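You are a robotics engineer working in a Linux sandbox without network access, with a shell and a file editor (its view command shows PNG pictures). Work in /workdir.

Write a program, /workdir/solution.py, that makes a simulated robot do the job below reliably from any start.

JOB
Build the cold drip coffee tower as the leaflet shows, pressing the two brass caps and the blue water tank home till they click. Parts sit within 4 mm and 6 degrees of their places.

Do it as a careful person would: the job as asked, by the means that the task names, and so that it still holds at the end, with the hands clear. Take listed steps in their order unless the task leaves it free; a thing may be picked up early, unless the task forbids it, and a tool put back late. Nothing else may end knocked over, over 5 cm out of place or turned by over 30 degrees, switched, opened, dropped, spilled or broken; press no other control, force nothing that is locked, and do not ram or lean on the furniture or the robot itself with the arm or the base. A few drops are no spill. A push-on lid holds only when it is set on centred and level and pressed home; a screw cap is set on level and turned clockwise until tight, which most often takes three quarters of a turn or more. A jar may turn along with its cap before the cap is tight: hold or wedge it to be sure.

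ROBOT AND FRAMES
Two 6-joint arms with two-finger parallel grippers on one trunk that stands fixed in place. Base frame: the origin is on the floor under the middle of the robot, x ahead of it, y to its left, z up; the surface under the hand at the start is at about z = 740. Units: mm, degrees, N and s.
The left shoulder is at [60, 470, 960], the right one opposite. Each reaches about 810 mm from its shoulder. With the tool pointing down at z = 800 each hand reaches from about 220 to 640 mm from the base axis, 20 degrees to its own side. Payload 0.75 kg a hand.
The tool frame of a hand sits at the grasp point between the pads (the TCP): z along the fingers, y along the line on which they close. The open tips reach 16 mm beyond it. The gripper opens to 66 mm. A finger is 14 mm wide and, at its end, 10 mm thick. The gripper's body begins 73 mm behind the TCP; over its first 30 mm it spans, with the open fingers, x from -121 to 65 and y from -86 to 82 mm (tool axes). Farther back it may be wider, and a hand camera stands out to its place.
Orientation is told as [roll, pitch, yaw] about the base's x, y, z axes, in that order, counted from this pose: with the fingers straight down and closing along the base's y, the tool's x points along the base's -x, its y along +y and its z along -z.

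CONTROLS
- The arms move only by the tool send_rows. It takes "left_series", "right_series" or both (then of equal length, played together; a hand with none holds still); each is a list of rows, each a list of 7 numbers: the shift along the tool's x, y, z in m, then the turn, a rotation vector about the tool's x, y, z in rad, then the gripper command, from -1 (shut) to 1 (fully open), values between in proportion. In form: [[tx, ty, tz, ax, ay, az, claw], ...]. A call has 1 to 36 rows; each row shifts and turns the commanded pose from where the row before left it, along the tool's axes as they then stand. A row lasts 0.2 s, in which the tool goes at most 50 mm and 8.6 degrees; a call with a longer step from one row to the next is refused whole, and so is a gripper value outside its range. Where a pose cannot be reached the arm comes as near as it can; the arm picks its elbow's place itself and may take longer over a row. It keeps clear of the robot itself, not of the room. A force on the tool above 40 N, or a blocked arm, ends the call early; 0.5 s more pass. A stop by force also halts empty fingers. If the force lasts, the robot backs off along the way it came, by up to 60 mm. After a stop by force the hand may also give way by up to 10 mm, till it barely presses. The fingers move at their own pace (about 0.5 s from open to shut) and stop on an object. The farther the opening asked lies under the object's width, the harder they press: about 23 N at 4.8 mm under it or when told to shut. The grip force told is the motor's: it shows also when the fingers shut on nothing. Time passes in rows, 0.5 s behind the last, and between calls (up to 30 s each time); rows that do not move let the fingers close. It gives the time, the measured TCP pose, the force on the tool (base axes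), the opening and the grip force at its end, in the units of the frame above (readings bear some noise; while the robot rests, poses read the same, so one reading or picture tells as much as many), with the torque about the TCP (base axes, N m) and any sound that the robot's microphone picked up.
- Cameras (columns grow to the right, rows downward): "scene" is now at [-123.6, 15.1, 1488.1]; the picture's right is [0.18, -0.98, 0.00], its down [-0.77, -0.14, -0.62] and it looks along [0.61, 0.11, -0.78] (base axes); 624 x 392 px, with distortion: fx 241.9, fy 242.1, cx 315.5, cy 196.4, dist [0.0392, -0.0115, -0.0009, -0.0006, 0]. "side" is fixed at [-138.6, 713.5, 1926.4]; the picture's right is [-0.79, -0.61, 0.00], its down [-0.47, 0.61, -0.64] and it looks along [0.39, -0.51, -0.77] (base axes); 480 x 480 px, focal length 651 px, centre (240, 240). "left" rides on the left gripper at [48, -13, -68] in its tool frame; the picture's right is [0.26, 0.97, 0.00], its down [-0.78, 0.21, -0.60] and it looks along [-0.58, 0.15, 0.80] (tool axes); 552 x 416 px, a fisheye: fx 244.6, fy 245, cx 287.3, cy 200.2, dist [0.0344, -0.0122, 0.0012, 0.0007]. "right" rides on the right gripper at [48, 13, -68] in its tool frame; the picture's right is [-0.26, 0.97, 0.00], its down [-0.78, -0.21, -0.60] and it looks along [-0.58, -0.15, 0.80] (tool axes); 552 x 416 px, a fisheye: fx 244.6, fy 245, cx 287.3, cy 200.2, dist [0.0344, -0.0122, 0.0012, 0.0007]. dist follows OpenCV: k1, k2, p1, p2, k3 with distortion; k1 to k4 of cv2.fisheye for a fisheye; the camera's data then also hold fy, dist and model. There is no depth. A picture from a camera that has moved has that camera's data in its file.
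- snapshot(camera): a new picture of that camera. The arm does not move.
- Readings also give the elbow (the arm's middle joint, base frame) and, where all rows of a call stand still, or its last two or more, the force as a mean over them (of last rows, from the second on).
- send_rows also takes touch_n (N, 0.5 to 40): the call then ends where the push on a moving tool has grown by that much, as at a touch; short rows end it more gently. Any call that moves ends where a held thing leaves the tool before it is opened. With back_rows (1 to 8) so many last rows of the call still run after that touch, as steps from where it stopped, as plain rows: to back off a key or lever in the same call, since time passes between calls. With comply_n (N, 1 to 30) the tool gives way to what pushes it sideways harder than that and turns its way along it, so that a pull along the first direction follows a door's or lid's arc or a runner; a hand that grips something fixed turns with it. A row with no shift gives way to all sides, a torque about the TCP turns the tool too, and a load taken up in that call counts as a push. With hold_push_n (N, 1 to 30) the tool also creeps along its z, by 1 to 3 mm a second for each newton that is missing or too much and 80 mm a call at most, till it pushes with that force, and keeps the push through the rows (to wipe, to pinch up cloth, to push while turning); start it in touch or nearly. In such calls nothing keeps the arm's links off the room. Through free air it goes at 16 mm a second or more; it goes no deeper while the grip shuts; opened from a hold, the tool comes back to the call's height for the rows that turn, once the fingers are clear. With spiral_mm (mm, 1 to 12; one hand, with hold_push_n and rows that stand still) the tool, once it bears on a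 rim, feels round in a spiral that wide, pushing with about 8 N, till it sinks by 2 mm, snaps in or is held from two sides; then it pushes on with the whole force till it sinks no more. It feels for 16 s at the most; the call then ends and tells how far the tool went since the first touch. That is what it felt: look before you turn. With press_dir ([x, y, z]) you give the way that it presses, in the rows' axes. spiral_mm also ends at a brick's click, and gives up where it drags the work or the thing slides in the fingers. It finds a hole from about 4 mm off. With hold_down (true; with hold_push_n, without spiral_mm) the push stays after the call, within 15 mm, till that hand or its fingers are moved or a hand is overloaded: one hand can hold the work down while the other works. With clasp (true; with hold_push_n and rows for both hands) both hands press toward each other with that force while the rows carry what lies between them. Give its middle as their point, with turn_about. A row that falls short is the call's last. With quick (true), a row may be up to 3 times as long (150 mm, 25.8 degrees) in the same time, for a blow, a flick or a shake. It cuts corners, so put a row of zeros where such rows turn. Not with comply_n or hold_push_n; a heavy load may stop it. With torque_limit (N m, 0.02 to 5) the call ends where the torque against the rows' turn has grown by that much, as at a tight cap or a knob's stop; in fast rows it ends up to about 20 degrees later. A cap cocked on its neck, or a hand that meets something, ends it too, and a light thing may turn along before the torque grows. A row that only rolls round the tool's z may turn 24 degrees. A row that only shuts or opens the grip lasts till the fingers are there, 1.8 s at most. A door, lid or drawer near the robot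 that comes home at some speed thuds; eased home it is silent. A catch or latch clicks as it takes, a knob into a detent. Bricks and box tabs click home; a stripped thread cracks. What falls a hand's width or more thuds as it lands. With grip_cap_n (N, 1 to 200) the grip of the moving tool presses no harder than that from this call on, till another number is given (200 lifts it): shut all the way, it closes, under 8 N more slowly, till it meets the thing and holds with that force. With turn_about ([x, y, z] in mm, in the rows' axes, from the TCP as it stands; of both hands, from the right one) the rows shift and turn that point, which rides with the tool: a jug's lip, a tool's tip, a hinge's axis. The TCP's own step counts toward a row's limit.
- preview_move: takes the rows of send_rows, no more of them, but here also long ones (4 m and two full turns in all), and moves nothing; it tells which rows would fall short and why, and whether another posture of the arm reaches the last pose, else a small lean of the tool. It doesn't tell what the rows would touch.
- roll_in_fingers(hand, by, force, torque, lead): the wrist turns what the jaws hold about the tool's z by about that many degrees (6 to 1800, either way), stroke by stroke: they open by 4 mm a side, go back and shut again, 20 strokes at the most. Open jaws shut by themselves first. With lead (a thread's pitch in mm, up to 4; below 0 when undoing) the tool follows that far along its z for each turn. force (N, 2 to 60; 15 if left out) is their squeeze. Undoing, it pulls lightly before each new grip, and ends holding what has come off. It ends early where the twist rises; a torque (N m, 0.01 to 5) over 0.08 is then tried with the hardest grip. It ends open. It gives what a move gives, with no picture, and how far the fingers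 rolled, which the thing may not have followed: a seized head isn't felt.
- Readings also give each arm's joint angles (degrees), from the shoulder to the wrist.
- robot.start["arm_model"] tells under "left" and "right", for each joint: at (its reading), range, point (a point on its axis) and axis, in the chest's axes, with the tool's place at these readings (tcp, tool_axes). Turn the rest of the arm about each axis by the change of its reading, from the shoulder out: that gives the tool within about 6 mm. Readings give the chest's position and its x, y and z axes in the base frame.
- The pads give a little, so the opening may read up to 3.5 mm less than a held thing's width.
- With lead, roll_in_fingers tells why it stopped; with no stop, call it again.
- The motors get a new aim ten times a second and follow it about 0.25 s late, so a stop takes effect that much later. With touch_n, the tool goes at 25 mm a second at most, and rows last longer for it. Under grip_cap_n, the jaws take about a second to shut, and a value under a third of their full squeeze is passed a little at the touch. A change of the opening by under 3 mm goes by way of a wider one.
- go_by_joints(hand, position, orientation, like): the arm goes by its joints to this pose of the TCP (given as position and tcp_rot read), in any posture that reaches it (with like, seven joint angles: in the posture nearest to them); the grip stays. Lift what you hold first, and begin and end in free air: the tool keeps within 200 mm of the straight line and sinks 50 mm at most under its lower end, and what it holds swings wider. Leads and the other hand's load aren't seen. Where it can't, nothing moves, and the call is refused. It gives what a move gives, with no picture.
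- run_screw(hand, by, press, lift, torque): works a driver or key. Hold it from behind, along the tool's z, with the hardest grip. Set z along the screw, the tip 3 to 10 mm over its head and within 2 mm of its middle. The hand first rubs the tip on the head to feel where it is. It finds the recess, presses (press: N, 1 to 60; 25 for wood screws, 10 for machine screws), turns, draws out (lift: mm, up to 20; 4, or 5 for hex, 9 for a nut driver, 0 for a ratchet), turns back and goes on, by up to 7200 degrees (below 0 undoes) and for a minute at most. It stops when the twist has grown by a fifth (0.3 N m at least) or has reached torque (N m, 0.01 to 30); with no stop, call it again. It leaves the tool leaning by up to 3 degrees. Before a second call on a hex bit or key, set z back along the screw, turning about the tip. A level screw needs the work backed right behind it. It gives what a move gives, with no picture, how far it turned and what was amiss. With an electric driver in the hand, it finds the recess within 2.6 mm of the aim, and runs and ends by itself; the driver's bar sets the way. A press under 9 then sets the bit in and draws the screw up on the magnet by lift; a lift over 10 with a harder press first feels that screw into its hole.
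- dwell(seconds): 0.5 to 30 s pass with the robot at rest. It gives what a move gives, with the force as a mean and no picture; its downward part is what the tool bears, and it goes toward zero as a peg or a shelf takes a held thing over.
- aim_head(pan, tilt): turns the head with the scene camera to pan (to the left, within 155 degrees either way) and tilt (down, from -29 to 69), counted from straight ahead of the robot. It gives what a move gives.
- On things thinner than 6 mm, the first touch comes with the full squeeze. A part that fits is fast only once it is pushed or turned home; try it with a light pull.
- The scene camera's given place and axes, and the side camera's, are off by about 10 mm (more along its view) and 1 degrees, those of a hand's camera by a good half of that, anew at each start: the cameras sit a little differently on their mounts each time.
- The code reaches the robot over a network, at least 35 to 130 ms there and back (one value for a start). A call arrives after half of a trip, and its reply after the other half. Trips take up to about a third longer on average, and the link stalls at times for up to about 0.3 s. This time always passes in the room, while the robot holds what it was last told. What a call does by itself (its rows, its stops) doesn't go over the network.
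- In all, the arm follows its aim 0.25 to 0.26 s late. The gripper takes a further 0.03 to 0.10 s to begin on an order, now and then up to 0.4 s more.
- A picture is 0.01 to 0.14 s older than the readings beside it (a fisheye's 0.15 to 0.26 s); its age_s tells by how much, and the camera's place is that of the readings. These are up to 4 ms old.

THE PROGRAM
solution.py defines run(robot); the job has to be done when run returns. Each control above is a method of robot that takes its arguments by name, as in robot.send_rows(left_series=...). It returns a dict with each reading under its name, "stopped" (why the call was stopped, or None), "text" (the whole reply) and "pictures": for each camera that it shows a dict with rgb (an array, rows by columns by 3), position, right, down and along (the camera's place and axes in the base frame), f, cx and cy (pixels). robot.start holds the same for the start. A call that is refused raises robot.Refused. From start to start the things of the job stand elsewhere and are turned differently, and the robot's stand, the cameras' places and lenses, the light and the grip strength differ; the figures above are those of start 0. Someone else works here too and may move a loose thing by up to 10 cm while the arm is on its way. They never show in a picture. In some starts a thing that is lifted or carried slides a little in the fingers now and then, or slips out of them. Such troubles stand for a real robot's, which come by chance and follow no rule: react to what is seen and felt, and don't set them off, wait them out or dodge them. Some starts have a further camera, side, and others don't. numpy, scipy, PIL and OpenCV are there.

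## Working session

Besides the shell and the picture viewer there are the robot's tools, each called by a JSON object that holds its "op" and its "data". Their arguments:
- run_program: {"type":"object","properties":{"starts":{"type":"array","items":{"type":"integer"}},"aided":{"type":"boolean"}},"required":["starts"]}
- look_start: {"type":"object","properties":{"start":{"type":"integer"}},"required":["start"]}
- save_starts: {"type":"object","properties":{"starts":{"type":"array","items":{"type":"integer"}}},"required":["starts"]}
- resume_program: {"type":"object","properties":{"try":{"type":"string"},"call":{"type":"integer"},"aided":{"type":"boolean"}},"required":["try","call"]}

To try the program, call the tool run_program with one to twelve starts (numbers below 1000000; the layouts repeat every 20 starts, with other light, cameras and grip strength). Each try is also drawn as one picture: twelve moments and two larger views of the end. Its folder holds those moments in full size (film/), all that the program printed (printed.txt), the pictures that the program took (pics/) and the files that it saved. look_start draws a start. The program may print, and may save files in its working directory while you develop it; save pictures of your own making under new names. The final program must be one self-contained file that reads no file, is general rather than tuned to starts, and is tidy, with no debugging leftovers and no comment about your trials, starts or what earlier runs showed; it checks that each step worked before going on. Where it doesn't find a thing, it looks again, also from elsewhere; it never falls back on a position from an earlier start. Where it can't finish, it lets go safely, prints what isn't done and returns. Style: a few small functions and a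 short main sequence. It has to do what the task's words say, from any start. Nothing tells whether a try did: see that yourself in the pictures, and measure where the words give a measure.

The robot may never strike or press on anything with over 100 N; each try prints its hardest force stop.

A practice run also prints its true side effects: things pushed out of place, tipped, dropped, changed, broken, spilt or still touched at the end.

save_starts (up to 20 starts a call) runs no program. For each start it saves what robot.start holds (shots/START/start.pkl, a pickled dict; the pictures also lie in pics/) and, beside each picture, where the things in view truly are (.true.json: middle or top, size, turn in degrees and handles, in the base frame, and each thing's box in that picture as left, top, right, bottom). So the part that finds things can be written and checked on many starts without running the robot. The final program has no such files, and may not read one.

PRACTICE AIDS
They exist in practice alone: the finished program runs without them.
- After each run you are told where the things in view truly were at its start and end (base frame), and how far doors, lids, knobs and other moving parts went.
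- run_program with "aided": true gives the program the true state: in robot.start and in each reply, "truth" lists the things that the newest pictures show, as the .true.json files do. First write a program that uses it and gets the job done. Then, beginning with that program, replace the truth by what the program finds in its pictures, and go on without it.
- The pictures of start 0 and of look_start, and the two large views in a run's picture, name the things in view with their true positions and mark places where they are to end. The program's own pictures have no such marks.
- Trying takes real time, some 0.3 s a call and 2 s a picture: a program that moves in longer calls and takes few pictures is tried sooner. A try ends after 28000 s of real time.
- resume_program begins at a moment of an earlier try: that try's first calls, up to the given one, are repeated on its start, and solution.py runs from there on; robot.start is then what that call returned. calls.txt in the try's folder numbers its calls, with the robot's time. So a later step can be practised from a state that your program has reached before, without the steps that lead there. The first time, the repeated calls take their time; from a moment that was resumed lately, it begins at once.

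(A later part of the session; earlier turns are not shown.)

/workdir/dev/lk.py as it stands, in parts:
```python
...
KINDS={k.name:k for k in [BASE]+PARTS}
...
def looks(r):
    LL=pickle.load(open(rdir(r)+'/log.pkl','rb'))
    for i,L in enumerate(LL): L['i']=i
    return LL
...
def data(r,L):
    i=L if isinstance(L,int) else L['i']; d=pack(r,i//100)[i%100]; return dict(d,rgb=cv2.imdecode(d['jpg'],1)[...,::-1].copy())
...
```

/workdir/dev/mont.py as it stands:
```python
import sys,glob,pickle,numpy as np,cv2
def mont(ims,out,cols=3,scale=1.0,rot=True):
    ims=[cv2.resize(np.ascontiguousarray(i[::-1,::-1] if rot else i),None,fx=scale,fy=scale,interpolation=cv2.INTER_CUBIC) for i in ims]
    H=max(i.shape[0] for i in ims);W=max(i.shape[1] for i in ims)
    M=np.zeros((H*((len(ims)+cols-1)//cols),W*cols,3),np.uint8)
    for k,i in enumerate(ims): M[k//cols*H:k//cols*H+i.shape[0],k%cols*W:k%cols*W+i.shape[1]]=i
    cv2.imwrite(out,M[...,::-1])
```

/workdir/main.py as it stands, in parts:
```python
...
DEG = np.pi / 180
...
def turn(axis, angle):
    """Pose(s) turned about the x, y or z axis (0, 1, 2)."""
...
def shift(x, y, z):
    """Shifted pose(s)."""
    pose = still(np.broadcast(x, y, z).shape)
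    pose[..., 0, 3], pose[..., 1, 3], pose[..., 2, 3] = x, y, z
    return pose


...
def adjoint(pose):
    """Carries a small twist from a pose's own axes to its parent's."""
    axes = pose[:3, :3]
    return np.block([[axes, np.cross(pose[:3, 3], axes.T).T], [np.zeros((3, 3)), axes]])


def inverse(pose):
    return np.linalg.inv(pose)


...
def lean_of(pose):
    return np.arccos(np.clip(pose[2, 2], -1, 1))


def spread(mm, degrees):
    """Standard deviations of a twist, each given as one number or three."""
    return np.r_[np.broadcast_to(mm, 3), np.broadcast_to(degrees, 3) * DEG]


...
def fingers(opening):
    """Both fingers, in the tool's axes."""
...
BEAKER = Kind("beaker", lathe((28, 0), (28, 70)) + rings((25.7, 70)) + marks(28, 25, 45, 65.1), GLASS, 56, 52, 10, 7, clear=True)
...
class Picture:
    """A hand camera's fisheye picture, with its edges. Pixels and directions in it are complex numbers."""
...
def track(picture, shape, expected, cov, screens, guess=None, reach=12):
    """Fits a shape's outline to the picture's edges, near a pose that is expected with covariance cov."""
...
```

```bash
cd /workdir && cat dev/lk.py | head -60; for s in 504 505 506 507 508 509; do echo == $s; grep -n -i "beaker" runs/057_start$s/detail.txt | grep -v MOVED | cut -c1-170 | head -40; done | head -130
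```

```text
"logged looks of a run"
import sys,pickle,json,glob; sys.path[:0]=['/workdir/dev','/workdir']
import main
from main import *
from mont import mont
np.set_printoptions(precision=1,suppress=True,linewidth=200)
KINDS={k.name:k for k in [BASE]+PARTS}
def rdir(r): return sorted(glob.glob(f'/workdir/runs/{r}*'))[-1]
def looks(r):
    LL=pickle.load(open(rdir(r)+'/log.pkl','rb'))
    for i,L in enumerate(LL): L['i']=i
    return LL
@lru_cache(6)
def pack(r,k): return pickle.load(open(f'{rdir(r)}/shots{k}.pkl','rb'))
def data(r,L):
    i=L if isinstance(L,int) else L['i']; d=pack(r,i//100)[i%100]; return dict(d,rgb=cv2.imdecode(d['jpg'],1)[...,::-1].copy())
def draw(r,L,scale=1,only=None,gam=.8,crop=None,marks=True):
    d=data(r,L); pic=Picture(d); back=inverse(L['cam']); im=cv2.resize((255*(d['rgb']/255)**gam).astype(np.uint8),None,fx=scale,fy=scale,interpolation=cv2.INTER_CUBIC)
    for i,(k,p,s,held,placed,lost) in enumerate(L['things']):
        if not marks or lost or (only is not None and k not in only and i!=L['focus']) or norm((back@p)[:3,3])>500: continue
        sc=[(fingers(L['opening']),back@L['hand'])]+[(KINDS[t[0]].shape,back@t[1]) for j,t in enumerate(L['things']) if j!=i and not t[5] and not KINDS[t[0]].clear]
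        P,_=visible_outline(pic,KINDS[k].shape,back@p,sc)
        for u,v in pairs(pic.project(apply(back@p,P)))[::2]: cv2.circle(im,(int(round((u+.5)*scale-.5)),int(round((v+.5)*scale-.5))),0 if scale<2 else 1,(0,255,0) if i==L['focus'] else (255,0,0),-1)
    if crop:
        k,p=L['things'][L['focus']][:2]; c=(pairs(pic.project(apply(back@p,[KINDS[k].middle])))[0]*scale).astype(int); w=int(crop*scale)
        im=np.pad(im,((w,w),(w,w),(0,0)))[max(c[1],0):max(c[1],0)+2*w,max(c[0],0):max(c[0],0)+2*w]
    return im
if __name__=='__main__':
    r=sys.argv[1]; LL=looks(r); o=dict(a.split('=') for a in sys.argv[2:] if '=' in a); ids=[int(a) for a in sys.argv[2:] if '=' not in a]
    mont([draw(r,LL[i],float(o.get('s',1)),crop=int(o.get('c',0)),marks=int(o.get('m',1))) for i in ids],'/workdir/v/a.png',int(o.get('cols',3)))
== 504
39:c40 find beaker 0.29 [355.8 321.1 775.] tilt 0 views 16
66:c83 take beaker left cost 3.5 RELAY at [353.7 320. 740.1] lean 0 hand tilt 49/49
67:c88 L37 come_over l j5.1/0.8 beaker 0.59/505 d2.4/0.1 e[-0.3 1.8 -0.] lean 0.0/0 foot 0 rel [35.2 -6.9 26.4] [0.7 0. -0.2]
68:c90 L38 come_over l j0.2/0.1 beaker 0.59/538 d0.2/0.0 e[-0.3 1.7 -0.1] lean 0.1/0 foot 0 rel [33.8 0.5 30.6] [-0.1 -0.1 0.1]
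69:c92 L39 grip l j1.3/0.2 beaker 0.46/748 d0.2/0.0 e[-0.5 1.8 -0.] lean 0.1/0 foot 0 rel [1. 1.2 1.1] [-0.3 -0.2 0.1]
70:c95 L40 take l j1.4/0.2 beaker 0.54/742 d1.7/0.2 e[-1.9 0.4 1.1] lean 0.6/0 foot 46 rel [-0.4 -0. -1.1] [-0.3 -0.5 0.1] op 55.0 F[-1. 0. -6.]
71:c100 L41 leave_at l j2.3/0.3 beaker 0.62/727 d2.6/0.1 e[-0.3 1.8 0.6] lean 90.3/90 foot 33 op 55.0 F[-3. 3. 3.]
72:c105 L42 lay_down l j1.4/0.1 beaker 0.49/593 d2.9/0.8 e[-0.4 2.6 0.4] lean 89.3/90 foot -12
73:* c105 TOPPLED beaker [315. 53. 768.] axis [0. 1. 0.]
74:c105 == beaker t224.0 cpu32
75:c105 search beaker
79:c112 find beaker 0.39 [311.7 86. 770.2] tilt 86 views 3
80:* c112 found beaker e[-1.3 2. 2.2] lean 86.4/90 foot -12
82:c112 take beaker left cost 2.6 at [311.8 51.1 767.9] lean 86 hand tilt 36/50
83:c117 L46 come_over l j0.9/0.2 beaker 0.53/527 d0.6/2.9 e[-1.2 2.4 0.8] lean 89.1/90 foot -12 rel [-29. -1.3 37.7] [-0.4 2.7 0.3]
84:c119 L47 come_over l j0.3/0.0 beaker 0.51/550 d0.2/0.4 e[-1.1 2.2 0.5] lean 89.5/90 foot -12 rel [-29. -0.1 35.7] [0.3 0.4 0.]
85:c121 L48 grip l j0.6/0.0 beaker 0.59/687 d0.6/0.5 e[-1.1 2. -0.3] lean 90.0/90 foot -12 rel [-1.5 -2. 1.] [0.2 0.8 -0.1]
86:c124 L49 take l j1.7/0.2 beaker 0.63/686 d1.0/0.2 e[-1.1 2.1 -0.7] lean 89.9/90 foot 32 rel [-1.3 0. -0.] [-0.1 0.5 -0.5] op 55.1 F[5. -4. -6.]
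87:c130 L50 change_view l j2.5/0.8 beaker 0.61/646 d3.8/0.4 e[-1.1 0.3 1.1] lean 0.5/1 foot 48 off [1.8 -4.7 30.1] mis 5.0 op 55.1 F[-2. 5. 2.]
88:c131 L51 change_view r j1.8/0.2 beaker 0.33/351 d0.1/0.0 e[-1.1 0.1 1.] lean 0.5/1 foot 48 off [1.8 -4.6 30.] mis 5.0
89:c133 L52 line_up l j0.4/0.1 beaker 0.65/697 d0.4/0.1 e[-1.1 0.4 1.6] lean 0.1/0 foot 30 off [-0.4 -0.2 11.6] mis 0.4 op 55.1 F[-7. 13. 2.]
90:c134 L53 line_up r j0.2/0.0 beaker 0.35/332 d0.3/0.4 e[-1.2 0.5 1.9] lean 0.3/0 foot 30 off [-0.3 -0.2 11.9] mis 0.3
91:c136 L54 enter l j0.2/0.0 beaker 0.64/631 d0.3/0.1 e[-0.9 0.3 1.8] lean 0.6/0 foot 20 off [1. -0.8 1.9] mis 1.3 op 55.1 F[-4. 9. 5.]
92:c138 L55 seat l j0.1/0.0 beaker 0.65/630 d0.5/0.5 e[-1.4 -0. 0.9] lean 0.4/1 foot 20 off [1.4 -0.6 1.9] mis 1.6 op 55.1 F[-8. 17. 7.]
93:c142 L56 check l j1.3/0.2 beaker 0.63/527 d0.7/1.3 e[0.3 -1.3 -0.] lean 1.0/0 foot 20 off [2.1 -1. -0.] mis 2.3
94:c143 L57 check r j0.1/0.0 beaker 0.31/407 d0.0/0.0 e[0.3 -1.3 -0.] lean 1.0/0 foot 20 off [2.1 -1. -0.] mis 2.3
95:* c143 RESULT beaker e[-0.8 1.3 -0.] lean 0.0/0 foot 20
== 505
43:c44 find beaker 0.38 [643.1 24.7 775.] tilt 0 views 16
70:c85 take beaker left cost 11.9 RELAY at [645. 25.5 740.6] lean 0 hand tilt 70/70
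71:c89 L39 come_over l j1.8/0.1 beaker 0.57/563 d0.7/0.0 e[2.3 2.3 0.7] lean 0.1/0 foot 0 rel [41.3 -1.6 14.6] [0. -0.2 0.1]
72:c91 L40 come_over l j0.1/0.0 beaker 0.58/551 d0.4/0.0 e[2.5 2.7 0.7] lean 0.1/0 foot 0 rel [42.3 -0.3 16.2] [0. -0. -0.3]
73:c93 L41 grip l j0.5/0.0 beaker 0.66/753 d0.3/0.0 e[2.3 2.6 0.7] lean 0.1/0 foot 0 rel [0.4 -1.1 -0.3] [0.2 -0.1 -0.3]
74:c96 L42 take l j0.0/0.0 beaker 0.66/740 d0.5/0.2 e[2.3 3. 0.3] lean 0.2/0 foot 48 rel [1.2 -0. -0.6] [0.2 0.1 -0.3] op 54.9 F[10. -9. -8.]
75:c101 L43 leave_at l j0.6/0.1 beaker 0.64/745 d0.7/0.0 e[0.8 3.9 1.1] lean 89.9/90 foot 35 op 54.9 F[2. -3. 3.]
76:c106 L44 lay_down l j1.2/0.1 beaker 0.58/554 d2.1/0.5 e[1.6 2.6 0.8] lean 90.2/90 foot -6
77:* c106 TOPPLED beaker [315. -52. 768.] axis [0. 1. 0.]
78:c106 == beaker t231.5 cpu34
79:c106 search beaker
83:c114 find beaker 0.38 [312.6 -17.6 769.] tilt 92 views 3
84:* c114 found beaker e[1.6 2.4 2.] lean 91.7/90 foot -6
86:c114 take beaker left cost 11.5 at [311.8 -52.6 770.] lean 92 hand tilt 24/68
87:c118 L48 come_over l j1.0/0.1 beaker 0.57/538 d2.3/2.3 e[1.4 2.7 0.9] lean 90.0/90 foot -6 rel [-19.7 0.3 41.6] [0.6 -1.8 -1.2]
88:c120 L49 come_over l j0.4/0.0 beaker 0.56/548 d0.4/0.2 e[1.3 2.6 1.3] lean 90.0/90 foot -6 rel [-17.9 -0.6 42.6] [0.1 0.1 0.]
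89:c122 L50 grip l j0.3/0.0 beaker 0.62/763 d0.5/0.2 e[1.2 2.5 1.7] lean 90.2/90 foot -6 rel [0.9 0.8 0.4] [0.2 -0.1 -0.2]
90:c125 L51 take l j0.1/0.0 beaker 0.63/771 d1.3/0.3 e[0.7 2.7 1.6] lean 90.3/90 foot 43 rel [3.7 0.1 -1.] [-0.2 0.2 0.3] op 55.2 F[-2. 2. -6.]
91:c131 L52 change_view l j1.6/0.4 beaker 0.66/757 d1.9/0.6 e[0.7 1.4 0.6] lean 0.6/1 foot 48 off [1.1 0.3 29.6] mis 1.2 op 55.2 F[-5. 7. 5.]
92:c132 L53 change_view r j0.9/0.2 beaker 0.40/361 d0.7/0.1 e[1.2 1. 0.5] lean 0.5/1 foot 48 off [1.8 0.7 29.5] mis 1.9
93:c135 L54 line_up l j0.1/0.0 beaker 0.62/769 d0.2/0.1 e[1.1 1.4 0.4] lean 0.5/0 foot 28 off [0.1 -0.2 9.4] mis 0.2 op 55.2 F[-6. 8. 6.]
94:c136 L55 line_up r j0.1/0.1 beaker 0.52/347 d0.3/0.2 e[1.3 1.4 0.6] lean 0.3/0 foot 29 off [0.3 -0.1 9.6] mis 0.3
95:c138 L56 enter l j0.1/0.0 beaker 0.62/738 d0.2/0.1 e[1.1 1.1 1.] lean 0.2/0 foot 20 off [0.6 -0.4 1.] mis 0.7 op 55.2 F[-8. 9. 8.]
96:c140 L57 seat l j0.1/0.0 beaker 0.62/737 d0.2/0.2 e[1.5 1.5 1.] lean 0.2/0 foot 20 off [1.3 -0.2 1.] mis 1.3 op 55.2 F[-8. 12. 9.]
97:c144 L58 check l j0.3/0.1 beaker 0.60/484 d4.0/5.1 e[1.8 1.9 -2.4] lean 5.1/0 foot 20 off [-2.9 -0. -2.3] mis 7.0
98:c145 L59 check r j0.2/0.0 beaker 0.39/388 d1.2/1.3 e[2. 1.6 -1.9] lean 3.9/0 foot 20 off [-1.8 -0. -1.8] mis 4.6
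99:* c145 RESULT beaker e[1.1 1.8 -0.] lean 0.0/0 foot 20
== 506
39:c40 find beaker 0.36 [580.5 48.7 775.] tilt 0 views 16
66:c81 take beaker left cost 12.0 RELAY at [580.6 46.7 740.8] lean 0 hand tilt 47/47
67:c86 L37 come_over l j2.8/0.2 beaker 0.80/318 d2.2/0.0 e[-0.3 4.8 0.8] lean 0.0/0 foot 0 rel [-38. 2. 29.3] [0.1 -0.1 0.1]
68:c88 L38 come_over l j0.3/0.0 beaker 0.79/431 d0.4/0.0 e[-0.6 5.1 0.8] lean 0.0/0 foot 0 rel [-34.9 0.1 31.6] [-0.1 -0.1 0.1]
69:c90 L39 grip l j0.6/0.0 beaker 0.68/598 d0.1/0.0 e[-0.6 5.1 0.8] lean 0.0/0 foot 0 rel [0. 0.4 0.4] [-0.1 -0.1 -0.2]
70:c93 L40 take l j0.7/0.1 beaker 0.52/607 d0.8/0.1 e[-1.7 5.7 0.1] lean 0.1/0 foot 45 rel [0.1 -0.1 0.8] [-0.3 -0. 0.1] op 54.0 F[-1. -0. -6.]
71:c98 L41 leave_at l j0.5/0.1 beaker 0.56/590 d0.7/0.2 e[-1.3 6. 0.7] lean 89.8/90 foot 35 op 54.0 F[-6. 7. 2.]
72:c103 L42 lay_down l j0.6/0.1 beaker 0.49/610 d1.2/1.5 e[-1.9 6.4 0.2] lean 88.4/90 foot -10
73:* c103 TOPPLED beaker [622. -0. 768.] axis [-1. 0. 0.]
74:c103 == beaker t212.0 cpu27
75:c103 search beaker
79:c111 find beaker 0.41 [586.8 -1. 768.4] tilt 91 views 3
80:* c111 found beaker e[-1.2 5. 0.4] lean 90.6/90 foot -10
82:c111 take beaker right cost 28.3 RELAY at [551.8 -0.1 768.7] lean 91 hand tilt 39/129
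83:c115 L46 come_over r j1.5/0.2 beaker 0.62/526 d2.6/1.6 e[-0.6 3.3 0.6] lean 91.7/90 foot -10 rel [26.4 -11. 35.5] [-0.4 1.2 -0.7]
84:c117 L47 come_over r j0.2/0.0 beaker 0.65/530 d0.2/0.3 e[-0.7 3.4 0.7] lean 91.4/90 foot -10 rel [30.6 -8.1 34.7] [0. 0.1 0.]
85:c119 L48 come_over r j0.2/0.0 beaker 0.62/518 d0.4/0.0 e[-0.9 3.5 0.3] lean 91.5/90 foot -10 rel [26.5 -7.9 36.8] [0. -0.1 0.]
86:c121 L49 grip r j0.9/0.1 beaker 0.63/417 d1.3/0.5 e[0.3 3.2 -0.6] lean 92.0/90 foot -10 rel [-0.2 -0.6 1.7] [-0.1 0.5 0.]
87:c124 L50 take r j0.8/0.1 beaker 0.70/395 d2.6/2.4 e[-0.4 3.2 -3.7] lean 94.5/90 foot 34 rel [0.8 -0.2 3.6] [0.2 2.9 -0.3] op 53.8 F[1. 2. -6.]
88:c129 L51 leave_at r j1.4/0.2 beaker 0.72/346 d2.0/2.3 e[-5.6 6. -1.6] lean 89.6/95 foot 35 op 53.8 F[-17. -5. 1.]
89:c134 L52 lay_down r j1.1/0.1 beaker 0.57/527 d4.6/1.9 e[-4.5 6. 1.1] lean 90.9/90 foot -11
90:c134 take beaker right cost 2.7 at [525. -208. 769.7] lean 91 hand tilt 32/59
91:c138 L53 come_over r j1.9/0.2 beaker 0.46/466 d2.9/1.1 e[-2.6 3.8 1.9] lean 89.8/90 foot -11 rel [-24. 4. 41.8] [-0.1 -1.1 -0.2]
92:c140 L54 come_over r j0.2/0.0 beaker 0.45/484 d0.4/0.3 e[-2.5 3.7 1.7] lean 89.5/90 foot -11 rel [-22.7 1.5 40.2] [-0.1 -0.3 0.1]
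93:c142 L55 grip r j0.5/0.0 beaker 0.43/664 d0.3/0.1 e[-2.6 3.7 1.4] lean 89.6/90 foot -11 rel [-0.9 -0.4 -0.1] [0. -0.1 0.]
94:c145 L56 take r j0.5/0.1 beaker 0.45/640 d0.7/0.2 e[-3. 3.1 1.3] lean 89.2/90 foot 33 rel [-0.7 0.1 -0.5] [-0. -0.3 -0.1] op 54.3 F[1. 2. -7.]
95:c150 L57 change_view r j1.2/0.3 beaker 0.47/657 d1.3/0.2 e[-2.9 2.5 0.3] lean 0.3/179 foot 49 off [0.8 -3.2 30.3] mis 3.3 op 54.3 F[-5. -4. 2.]
96:c151 L58 change_view l j2.0/0.3 beaker 0.39/353 d0.7/0.2 e[-3.3 3.1 -0.1] lean 0.4/179 foot 49 off [1.3 -3.2 29.9] mis 3.5
97:c155 L59 line_up r j0.2/0.0 beaker 0.50/641 d0.3/0.0 e[-3.4 3.8 0.3] lean 0.1/179 foot 32 off [-0.3 -1.6 12.3] mis 1.6 op 54.3 F[-11. -8. 3.]
98:c156 L60 line_up l j0.2/0.0 beaker 0.41/357 d0.4/0.2 e[-3.5 2.9 -0.5] lean 0.3/179 foot 32 off [-0. -1.6 12.5] mis 1.6
99:c158 L61 line_up r j0.1/0.0 beaker 0.48/653 d0.1/0.0 e[-3. 3.5 0.2] lean 0.4/179 foot 31 off [0.1 -0.2 12.2] mis 0.2 op 54.3 F[-9. -6. 2.]
100:c159 L62 line_up l j0.1/0.0 beaker 0.40/362 d0.1/0.1 e[-3.1 3.5 0.2] lean 0.4/179 foot 31 off [0.1 -0.2 12.2] mis 0.2
101:c161 L63 enter r j0.4/0.2 beaker 0.48/544 d0.4/0.1 e[-3.2 2.5 0.3] lean 0.5/179 foot 20 off [-0.1 -1. 0.3] mis 1.0 op 54.3 F[-13. -8. 6.]
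102:c163 L64 seat r j0.2/0.1 beaker 0.49/572 d0.3/0.1 e[-2.7 2.6 0.1] lean 0.3/180 foot 20 off [-0.1 -1.3 0.1] mis 1.3 op 54.3 F[-16. -12. 8.]
103:c167 L65 check r j1.0/0.2 beaker 0.48/625 d0.8/0.5 e[-3.1 2.9 0.5] lean 0.1/180 foot 20 off [0.1 -1.2 0.5] mis 1.2
104:c168 L66 check l j0.1/0.0 beaker 0.34/423 d0.1/0.0 e[-3.1 2.9 0.5] lean 0.1/180 foot 20 off [0.1 -1.2 0.5] mis 1.2
105:* c168 RESULT beaker e[-4.2 2.4 -0.] lean 0.0/180 foot 20
== 507
39:c41 find beaker 0.34 [593.2 182.8 775.] tilt 0 views 16
66:c82 take beaker left cost 7.1 RELAY at [597.7 179.9 740.9] lean 0 hand tilt 67/67
67:c87 L37 come_over l j2.3/0.1 beaker 0.50/606 d0.3/0.0 e[-0.5 7.9 0.8] lean 0.0/0 foot 0 rel [40.5 -0.3 16.7] [-0.1 -0.1 -0.2]
68:c89 L38 grip l j0.8/0.0 beaker 0.51/662 d0.3/0.0 e[-0.3 7.6 0.7] lean 0.0/0 foot 0 rel [1. 0.3 1.7] [-0. -0.1 -0.1]
69:c92 L39 take l j0.9/0.1 beaker 0.51/659 d0.8/0.4 e[0. 7.5 0.5] lean 0.4/0 foot 45 rel [0.2 -0. 1.] [0.1 0.3 -0.1] op 54.7 F[12. -3. -7.]
70:c97 L40 leave_at l j3.7/0.5 beaker 0.49/628 d3.2/0.4 e[-2.1 2.9 1.3] lean 90.0/90 foot 36 op 54.7 F[-0. 0. 2.]
71:c102 L41 lay_down l j1.7/0.2 beaker 0.51/468 d9.0/0.2 e[-2.3 3.4 0.4] lean 89.8/90 foot -6
72:* c102 TOPPLED beaker [315. 217. 768.] axis [-0. -1. 0.]
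73:c102 == beaker t213.1 cpu29
74:c102 search beaker
78:c110 find beaker 0.35 [324.3 178. 768.2] tilt 90 views 3
79:* c110 found beaker e[-1.7 1. 1.2] lean 89.6/90 foot -6
81:c110 take beaker left cost 8.6 at [323.9 213. 768.] lean 90 hand tilt 22/68
82:c115 L45 come_over l j3.0/0.6 beaker 0.52/476 d2.1/1.0 e[-1.5 2.2 0.] lean 89.1/90 foot -6 rel [-16. 1.7 43.7] [0.1 -0.4 0.9]
83:c117 L46 come_over l j0.5/0.2 beaker 0.51/478 d0.6/0.2 e[-1.5 2.2 -0.7] lean 89.3/90 foot -6 rel [-17.5 0.6 44.2] [0.3 0.4 0.3]
84:c119 L47 grip l j0.5/0.2 beaker 0.57/666 d0.6/0.3 e[-1.7 2.4 -0.3] lean 89.6/90 foot -6 rel [0.2 -1.1 1.] [-0.1 0.5 0.3]
85:c122 L48 take l j0.4/0.1 beaker 0.53/675 d0.7/0.4 e[-1.9 2.3 -0.6] lean 89.2/90 foot 40 rel [1.1 -0.1 -1.] [-0.2 0.1 0.1] op 55.3 F[0. 1. -6.]
86:c128 L49 change_view l j1.5/0.2 beaker 0.63/676 d1.7/0.2 e[1.5 5.3 0.3] lean 0.1/0 foot 48 off [-2.4 -2.2 29.3] mis 3.3 op 55.3 F[-2. 6. 2.]
87:c129 L50 change_view r j3.7/0.5 beaker 0.26/293 d0.2/0.0 e[1.4 5.1 0.3] lean 0.1/0 foot 48 off [-2.4 -2.3 29.3] mis 3.3
88:c133 L51 line_up l j0.6/0.1 beaker 0.55/673 d0.5/0.1 e[1.2 5.9 0.4] lean 0.2/0 foot 30 off [-1.3 2.1 11.4] mis 2.5 op 55.3 F[-5. 10. 3.]
89:c134 L52 line_up r j0.1/0.0 beaker 0.25/297 d0.0/0.0 e[1.2 5.9 0.3] lean 0.2/0 foot 30 off [-1.3 2.1 11.3] mis 2.5
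90:c138 L53 line_up l j0.1/0.0 beaker 0.55/665 d0.2/0.1 e[1.4 5.4 0.5] lean 0.5/1 foot 32 off [0.6 -2.3 13.5] mis 2.3 op 55.3 F[-2. 4. 1.]
91:c139 L54 line_up r j0.2/0.0 beaker 0.27/293 d0.0/0.0 e[1.5 6.4 0.5] lean 0.5/1 foot 32 off [0.6 -2.3 13.5] mis 2.4
92:c143 L55 line_up l j0.2/0.0 beaker 0.55/674 d0.1/0.1 e[1.3 6.1 0.5] lean 0.2/1 foot 31 off [0.4 0.8 11.5] mis 0.9 op 55.3 F[-2. 2. 2.]
93:c144 L56 line_up r j0.1/0.0 beaker 0.27/286 d0.0/0.0 e[1.3 6.1 0.5] lean 0.2/1 foot 31 off [0.4 0.8 11.5] mis 0.9
94:c147 L57 line_up l j0.1/0.0 beaker 0.56/676 d0.2/0.1 e[1.2 6. 0.1] lean 0.2/0 foot 30 off [0.5 -0.3 11.1] mis 0.6 op 55.3 F[-4. 10. 3.]
95:c148 L58 line_up r j0.0/0.0 beaker 0.24/281 d0.0/0.0 e[1.2 6. 0.1] lean 0.2/0 foot 30 off [0.5 -0.3 11.1] mis 0.6
96:c150 L59 enter l j0.1/0.0 beaker 0.69/598 d0.1/0.1 e[1.7 6.1 0.9] lean 0.1/0 foot 20 off [0.4 -1.3 0.9] mis 1.4 op 55.3 F[-4. 9. 4.]
97:c152 L60 seat l j0.1/0.0 beaker 0.69/598 d0.6/0.4 e[1.5 5.7 0.4] lean 0.4/0 foot 20 off [1. -1.2 1.4] mis 1.6 op 55.3 F[-5. 13. 8.]
98:c156 L61 check l j0.3/0.0 beaker 0.47/486 d1.5/0.5 e[2. 5.5 0.4] lean 0.3/0 foot 20 off [1.6 -0.6 0.4] mis 1.7
99:c157 L62 check r j0.1/0.0 beaker 0.38/404 d0.7/0.1 e[1.4 5.6 0.7] lean 0.4/0 foot 20 off [1. -0.8 0.7] mis 1.3
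100:* c157 RESULT beaker e[0.8 6.4 -0.] lean 0.0/0 foot 20
== 508
39:c40 find beaker 0.40 [371.1 141.6 775.] tilt 0 views 16
66:c80 take beaker left cost 2.4 RELAY at [370.4 143.2 739.5] lean 0 hand tilt 55/55
```

```bash
cd /workdir && python3 dev/lk.py 057_start506 40 46 49 53 56 57 62 65 m=0 s=2 c=130 cols=4
```

```text
(no output)
```

View /workdir/v/a.png

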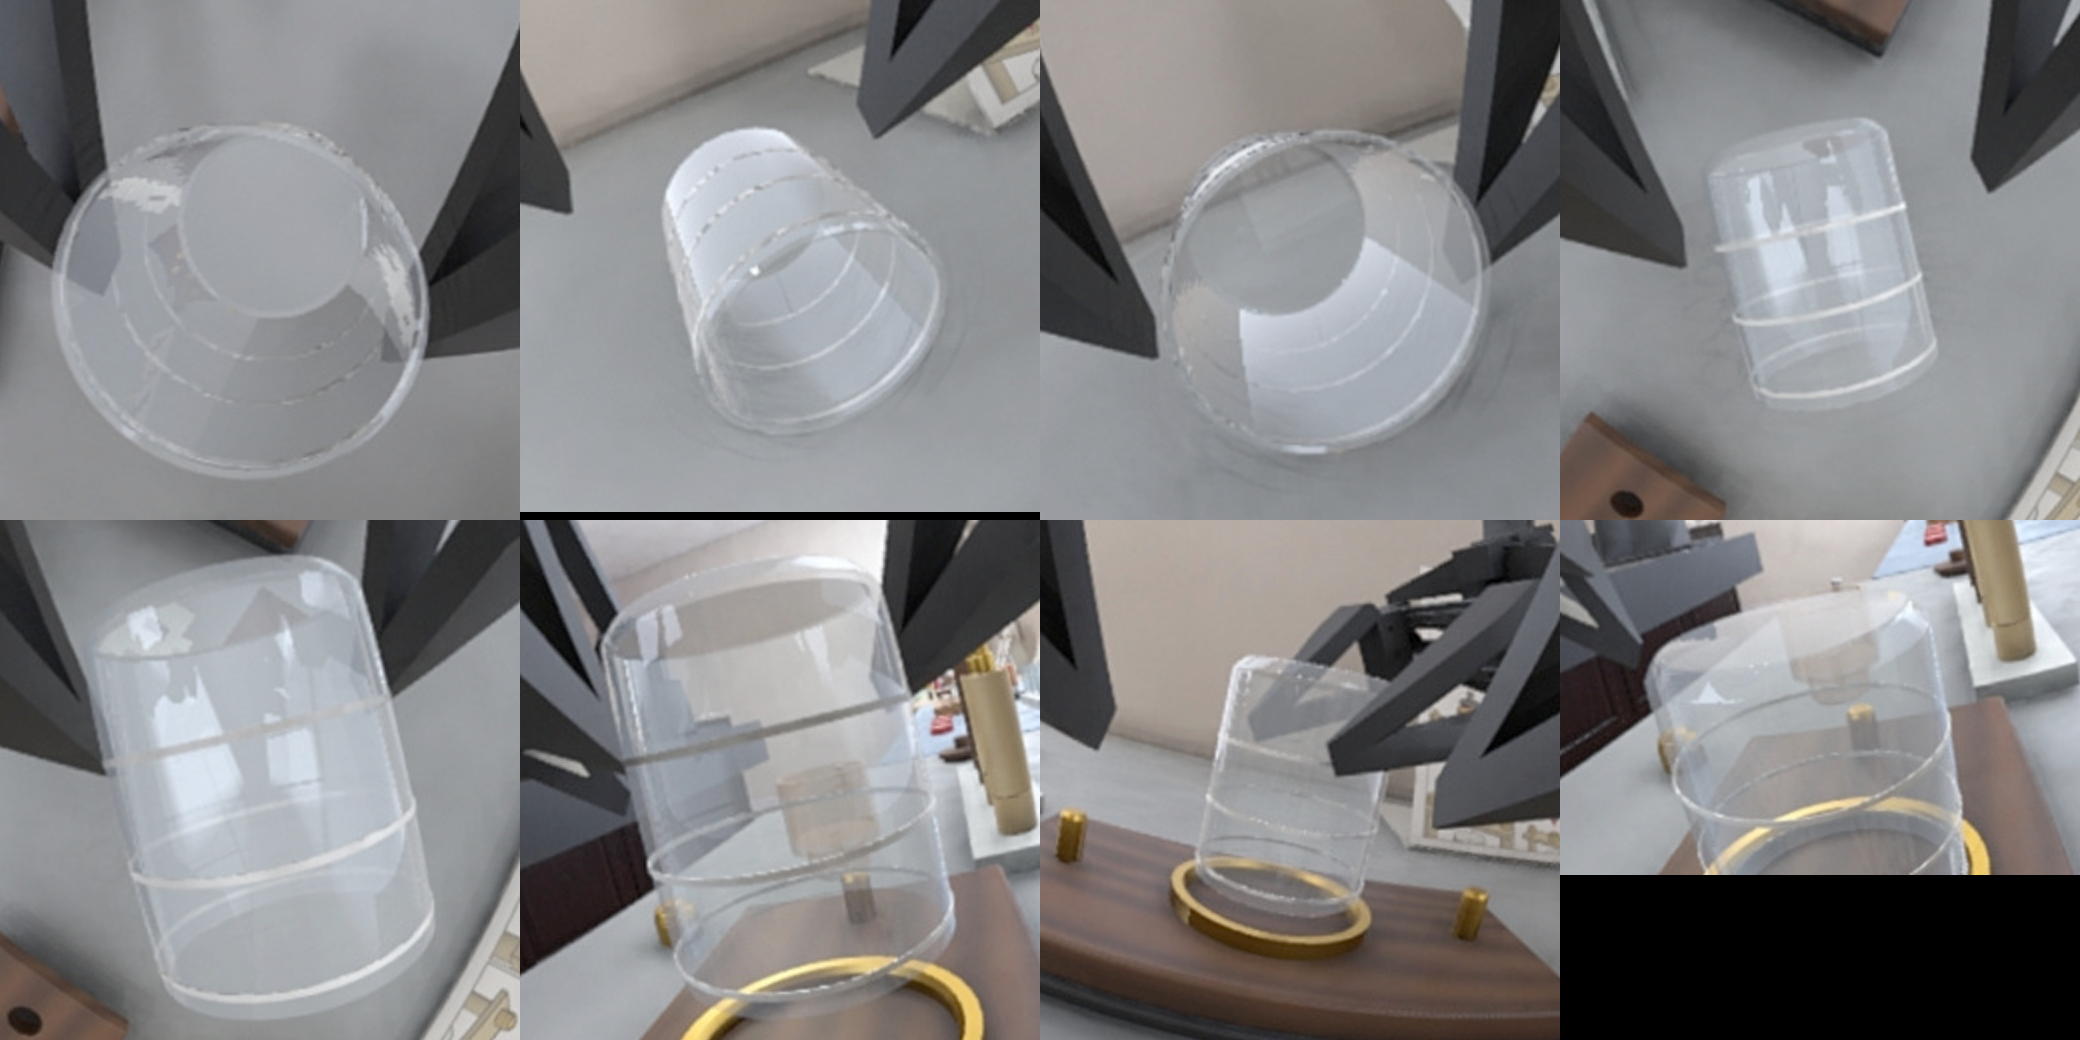

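```bash
cd /workdir && cat > dev/t_fl.py <<'E'
import os; os.environ['OPENBLAS_NUM_THREADS']='1'
import sys; sys.path[:0]=['/workdir/dev','/workdir']
from lk import *
from multiprocessing import Pool
cv2.setNumThreads(1)
F=shift(0,0,70)@turn(1,np.pi)
def one(r):
    out=[]
    try: LL=looks(r)
    except Exception: return out
    for L in LL:
        ids=[i for i,t in enumerate(L['things']) if t[0]=='beaker']
        if not ids: continue
        i=ids[0]; k,p,s,held,placed,lost=L['things'][i]
        if placed: break
        if L['focus']!=i and not (L['fn']=='close_views' and lost): continue
        if lost:
            nxt=[M for M in LL[L['i']:] if M['focus']==i and M['fn']=='come_over']
            if not nxt or nxt[0]['i']-L['i']>4: continue
            p=nxt[0]['things'][i][1]
        pic=Picture(data(r,L)); back=inverse(L['cam'])
        sc=[(fingers(L['opening']),back@L['hand'])]+[(KINDS[t[0]].shape,back@t[1]) for j,t in enumerate(L['things']) if j!=i and not t[5] and not KINDS[t[0]].clear]
        c=adjoint(shift(0,0,35))*spread(2,2); cov=c@c.T
        fs=[track(pic,BEAKER.shape,back@q,cov,sc) for q in (p,p@F)]
        out.append(f"{r} L{L['i']} {L['fn']:11s} lean {lean_of(p)/DEG:3.0f} d{norm((back@p)[:3,3]):3.0f} {fs[0].support:.2f}/{fs[0].count} {fs[1].support:.2f}/{fs[1].count} diff {fs[0].support-fs[1].support:+.2f}")
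    return out
if __name__=='__main__':
    with Pool(4) as P:
        for o in P.imap(one,sys.argv[1:]): print('\n'.join(o))
E
nproc; time python3 dev/t_fl.py 057_start50{4,5,6,7,8,9} | grep -v -E "line_up|enter|seat"
```

```text
2
057_start504 L37 come_over   lean   0 d135 0.59/509 0.63/273 diff -0.04
057_start504 L38 come_over   lean   0 d139 0.60/552 0.65/315 diff -0.05
057_start504 L39 grip        lean   0 d106 0.45/759 0.51/802 diff -0.05
057_start504 L40 take        lean   1 d104 0.51/752 0.55/734 diff -0.03
057_start504 L41 leave_at    lean  90 d104 0.61/733 0.63/696 diff -0.02
057_start504 L42 lay_down    lean  89 d140 0.51/569 0.50/534 diff +0.01
057_start504 L43 close_views lean  89 d282 0.48/363 0.53/304 diff -0.05
057_start504 L44 close_views lean  89 d262 0.53/355 0.54/313 diff -0.01
057_start504 L45 close_views lean  89 d222 0.53/290 0.41/345 diff +0.11
057_start504 L46 come_over   lean  89 d142 0.53/522 0.46/514 diff +0.07
057_start504 L47 come_over   lean  90 d142 0.51/548 0.50/514 diff +0.01
057_start504 L48 grip        lean  90 d104 0.59/694 0.57/693 diff +0.02
057_start504 L49 take        lean  90 d103 0.63/693 0.65/689 diff -0.02
057_start504 L50 change_view lean   0 d103 0.60/696 0.59/696 diff +0.01
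057_start504 L51 change_view lean   1 d202 0.26/466 0.38/398 diff -0.12
057_start504 L56 check       lean   1 d138 0.61/529 0.80/299 diff -0.18
057_start504 L57 check       lean   1 d219 0.35/394 0.38/257 diff -0.04
057_start505 L39 come_over   lean   0 d109 0.58/565 0.65/266 diff -0.07
057_start505 L40 come_over   lean   0 d111 0.58/555 0.64/263 diff -0.05
057_start505 L41 grip        lean   0 d 82 0.66/752 0.66/667 diff -0.00
057_start505 L42 take        lean   0 d 82 0.66/739 0.60/654 diff +0.06
057_start505 L43 leave_at    lean  90 d 82 0.65/744 0.63/651 diff +0.02
057_start505 L44 lay_down    lean  90 d129 0.58/552 0.42/534 diff +0.16
057_start505 L45 close_views lean  90 d221 0.54/295 0.40/348 diff +0.14
057_start505 L46 close_views lean  90 d239 0.40/312 0.31/363 diff +0.09
057_start505 L47 close_views lean  90 d254 0.36/276 0.40/276 diff -0.04
057_start505 L48 come_over   lean  90 d126 0.57/548 0.43/540 diff +0.14
057_start505 L49 come_over   lean  90 d126 0.57/540 0.43/536 diff +0.14
057_start505 L50 grip        lean  90 d 85 0.62/766 0.62/684 diff -0.01
057_start505 L51 take        lean  90 d 84 0.62/764 0.60/663 diff +0.03
057_start505 L52 change_view lean   1 d 84 0.65/771 0.61/652 diff +0.04
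057_start505 L53 change_view lean   1 d210 0.35/467 0.50/390 diff -0.15
057_start505 L58 check       lean   5 d117 0.60/486 0.63/213 diff -0.03
057_start505 L59 check       lean   4 d231 0.46/391 0.55/252 diff -0.09
057_start506 L37 come_over   lean   0 d182 0.80/324 0.89/197 diff -0.08
057_start506 L38 come_over   lean   0 d182 0.79/427 0.84/295 diff -0.05
057_start506 L39 grip        lean   0 d136 0.67/600 0.73/435 diff -0.06
057_start506 L40 take        lean   0 d136 0.52/612 0.56/458 diff -0.04
057_start506 L41 leave_at    lean  90 d136 0.61/425 0.73/263 diff -0.12
057_start506 L42 lay_down    lean  88 d152 0.48/607 0.62/533 diff -0.14
057_start506 L43 close_views lean  92 d218 0.61/282 0.51/343 diff +0.11
057_start506 L44 close_views lean  92 d254 0.40/276 0.50/353 diff -0.10
057_start506 L45 close_views lean  92 d221 0.68/282 0.55/345 diff +0.13
057_start506 L46 come_over   lean  92 d106 0.63/533 0.49/631 diff +0.14
057_start506 L47 come_over   lean  91 d105 0.65/537 0.53/641 diff +0.12
057_start506 L48 come_over   lean  91 d107 0.62/522 0.51/629 diff +0.11
057_start506 L49 grip        lean  92 d 80 0.64/354 0.64/559 diff -0.01
057_start506 L50 take        lean  94 d 81 0.72/388 0.60/512 diff +0.12
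057_start506 L51 leave_at    lean  90 d 82 0.68/335 0.54/394 diff +0.14
057_start506 L52 lay_down    lean  91 d102 0.54/517 0.46/621 diff +0.08
057_start506 L53 come_over   lean  90 d152 0.46/466 0.57/460 diff -0.12
057_start506 L54 come_over   lean  90 d149 0.46/478 0.56/476 diff -0.11
057_start506 L55 grip        lean  90 d107 0.40/664 0.51/666 diff -0.11
057_start506 L56 take        lean  89 d106 0.44/645 0.55/641 diff -0.11
057_start506 L57 change_view lean   0 d106 0.47/630 0.56/632 diff -0.09
057_start506 L58 change_view lean   0 d167 0.30/430 0.35/424 diff -0.06
057_start506 L65 check       lean   0 d132 0.52/619 0.58/377 diff -0.06
057_start506 L66 check       lean   0 d174 0.44/497 0.47/291 diff -0.04
057_start507 L37 come_over   lean   0 d126 0.49/605 0.55/360 diff -0.06
057_start507 L38 grip        lean   0 d106 0.52/666 0.49/666 diff +0.03
057_start507 L39 take        lean   0 d105 0.52/647 0.47/664 diff +0.05
057_start507 L40 leave_at    lean  90 d105 0.50/655 0.45/666 diff +0.05
057_start507 L41 lay_down    lean  90 d151 0.54/458 0.44/476 diff +0.10
057_start507 L42 close_views lean  89 d223 0.50/288 0.41/342 diff +0.09
057_start507 L43 close_views lean  89 d245 0.51/304 0.37/354 diff +0.14
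057_start507 L44 close_views lean  89 d277 0.36/345 0.43/307 diff -0.06
057_start507 L45 come_over   lean  89 d148 0.52/478 0.44/480 diff +0.08
057_start507 L46 come_over   lean  89 d148 0.55/470 0.41/492 diff +0.14
057_start507 L47 grip        lean  90 d103 0.56/666 0.49/666 diff +0.07
057_start507 L48 take        lean  89 d101 0.51/678 0.46/681 diff +0.05
057_start507 L49 change_view lean   0 d101 0.63/676 0.60/677 diff +0.04
057_start507 L50 change_view lean   0 d201 0.23/362 0.26/360 diff -0.02
057_start507 L61 check       lean   0 d129 0.46/487 0.55/243 diff -0.09
057_start507 L62 check       lean   0 d208 0.36/393 0.39/265 diff -0.03
057_start508 L37 come_over   lean   0 d124 0.55/544 0.58/269 diff -0.04
057_start508 L38 come_over   lean   0 d128 0.53/508 0.56/275 diff -0.03
057_start508 L39 grip        lean   0 d 97 0.68/716 0.57/723 diff +0.11
057_start508 L40 take        lean   0 d 96 0.66/716 0.51/734 diff +0.15
057_start508 L41 leave_at    lean  90 d 96 0.59/721 0.60/714 diff -0.01
057_start508 L42 lay_down    lean  89 d136 0.54/528 0.54/536 diff -0.00
057_start508 L43 close_views lean  90 d284 0.55/342 0.68/283 diff -0.13
057_start508 L44 close_views lean  90 d255 0.36/297 0.44/276 diff -0.09
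057_start508 L45 close_views lean  90 d226 0.21/307 0.19/357 diff +0.02
057_start508 L46 come_over   lean  90 d136 0.56/530 0.54/526 diff +0.02
057_start508 L47 come_over   lean  89 d135 0.52/530 0.53/528 diff -0.01
057_start508 L48 grip        lean  90 d 95 0.61/743 0.61/717 diff +0.00
057_start508 L49 take        lean  90 d 94 0.57/746 0.59/715 diff -0.02
057_start508 L50 change_view lean   0 d 94 0.63/726 0.59/713 diff +0.05
057_start508 L51 change_view lean   0 d199 0.26/338 0.30/345 diff -0.03
057_start508 L56 check       lean   0 d129 0.60/474 0.70/238 diff -0.10
057_start508 L57 check       lean   0 d210 0.36/397 0.42/257 diff -0.05
057_start509 L34 come_over   lean   0 d143 0.58/637 0.62/444 diff -0.03
057_start509 L35 come_over   lean   0 d143 0.62/597 0.62/392 diff +0.00
057_start509 L36 grip        lean   0 d109 0.57/826 0.52/715 diff +0.05
057_start509 L37 take        lean   0 d108 0.55/746 0.52/682 diff +0.03
057_start509 L38 leave_at    lean  89 d109 0.59/884 0.62/750 diff -0.03
057_start509 L39 lay_down    lean  89 d150 0.55/636 0.55/556 diff -0.01
057_start509 L40 close_views lean  88 d288 0.45/342 0.62/281 diff -0.17
057_start509 L41 close_views lean  88 d259 0.51/366 0.59/304 diff -0.08
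057_start509 L42 close_views lean  88 d233 0.38/304 0.36/354 diff +0.02
057_start509 L43 come_over   lean  88 d150 0.54/636 0.52/495 diff +0.02
057_start509 L44 come_over   lean  89 d151 0.56/636 0.58/543 diff -0.02
057_start509 L45 grip        lean  89 d114 0.64/897 0.60/679 diff +0.04
057_start509 L46 take        lean  90 d111 0.65/894 0.67/757 diff -0.02
057_start509 L47 change_view lean   0 d111 0.59/882 0.59/743 diff -0.00
057_start509 L48 change_view lean   0 d207 0.27/446 0.39/386 diff -0.12
057_start509 L59 check       lean   1 d146 0.71/583 0.79/374 diff -0.09
real	0m6.819s
user	0m11.365s
sys	0m1.287s
```

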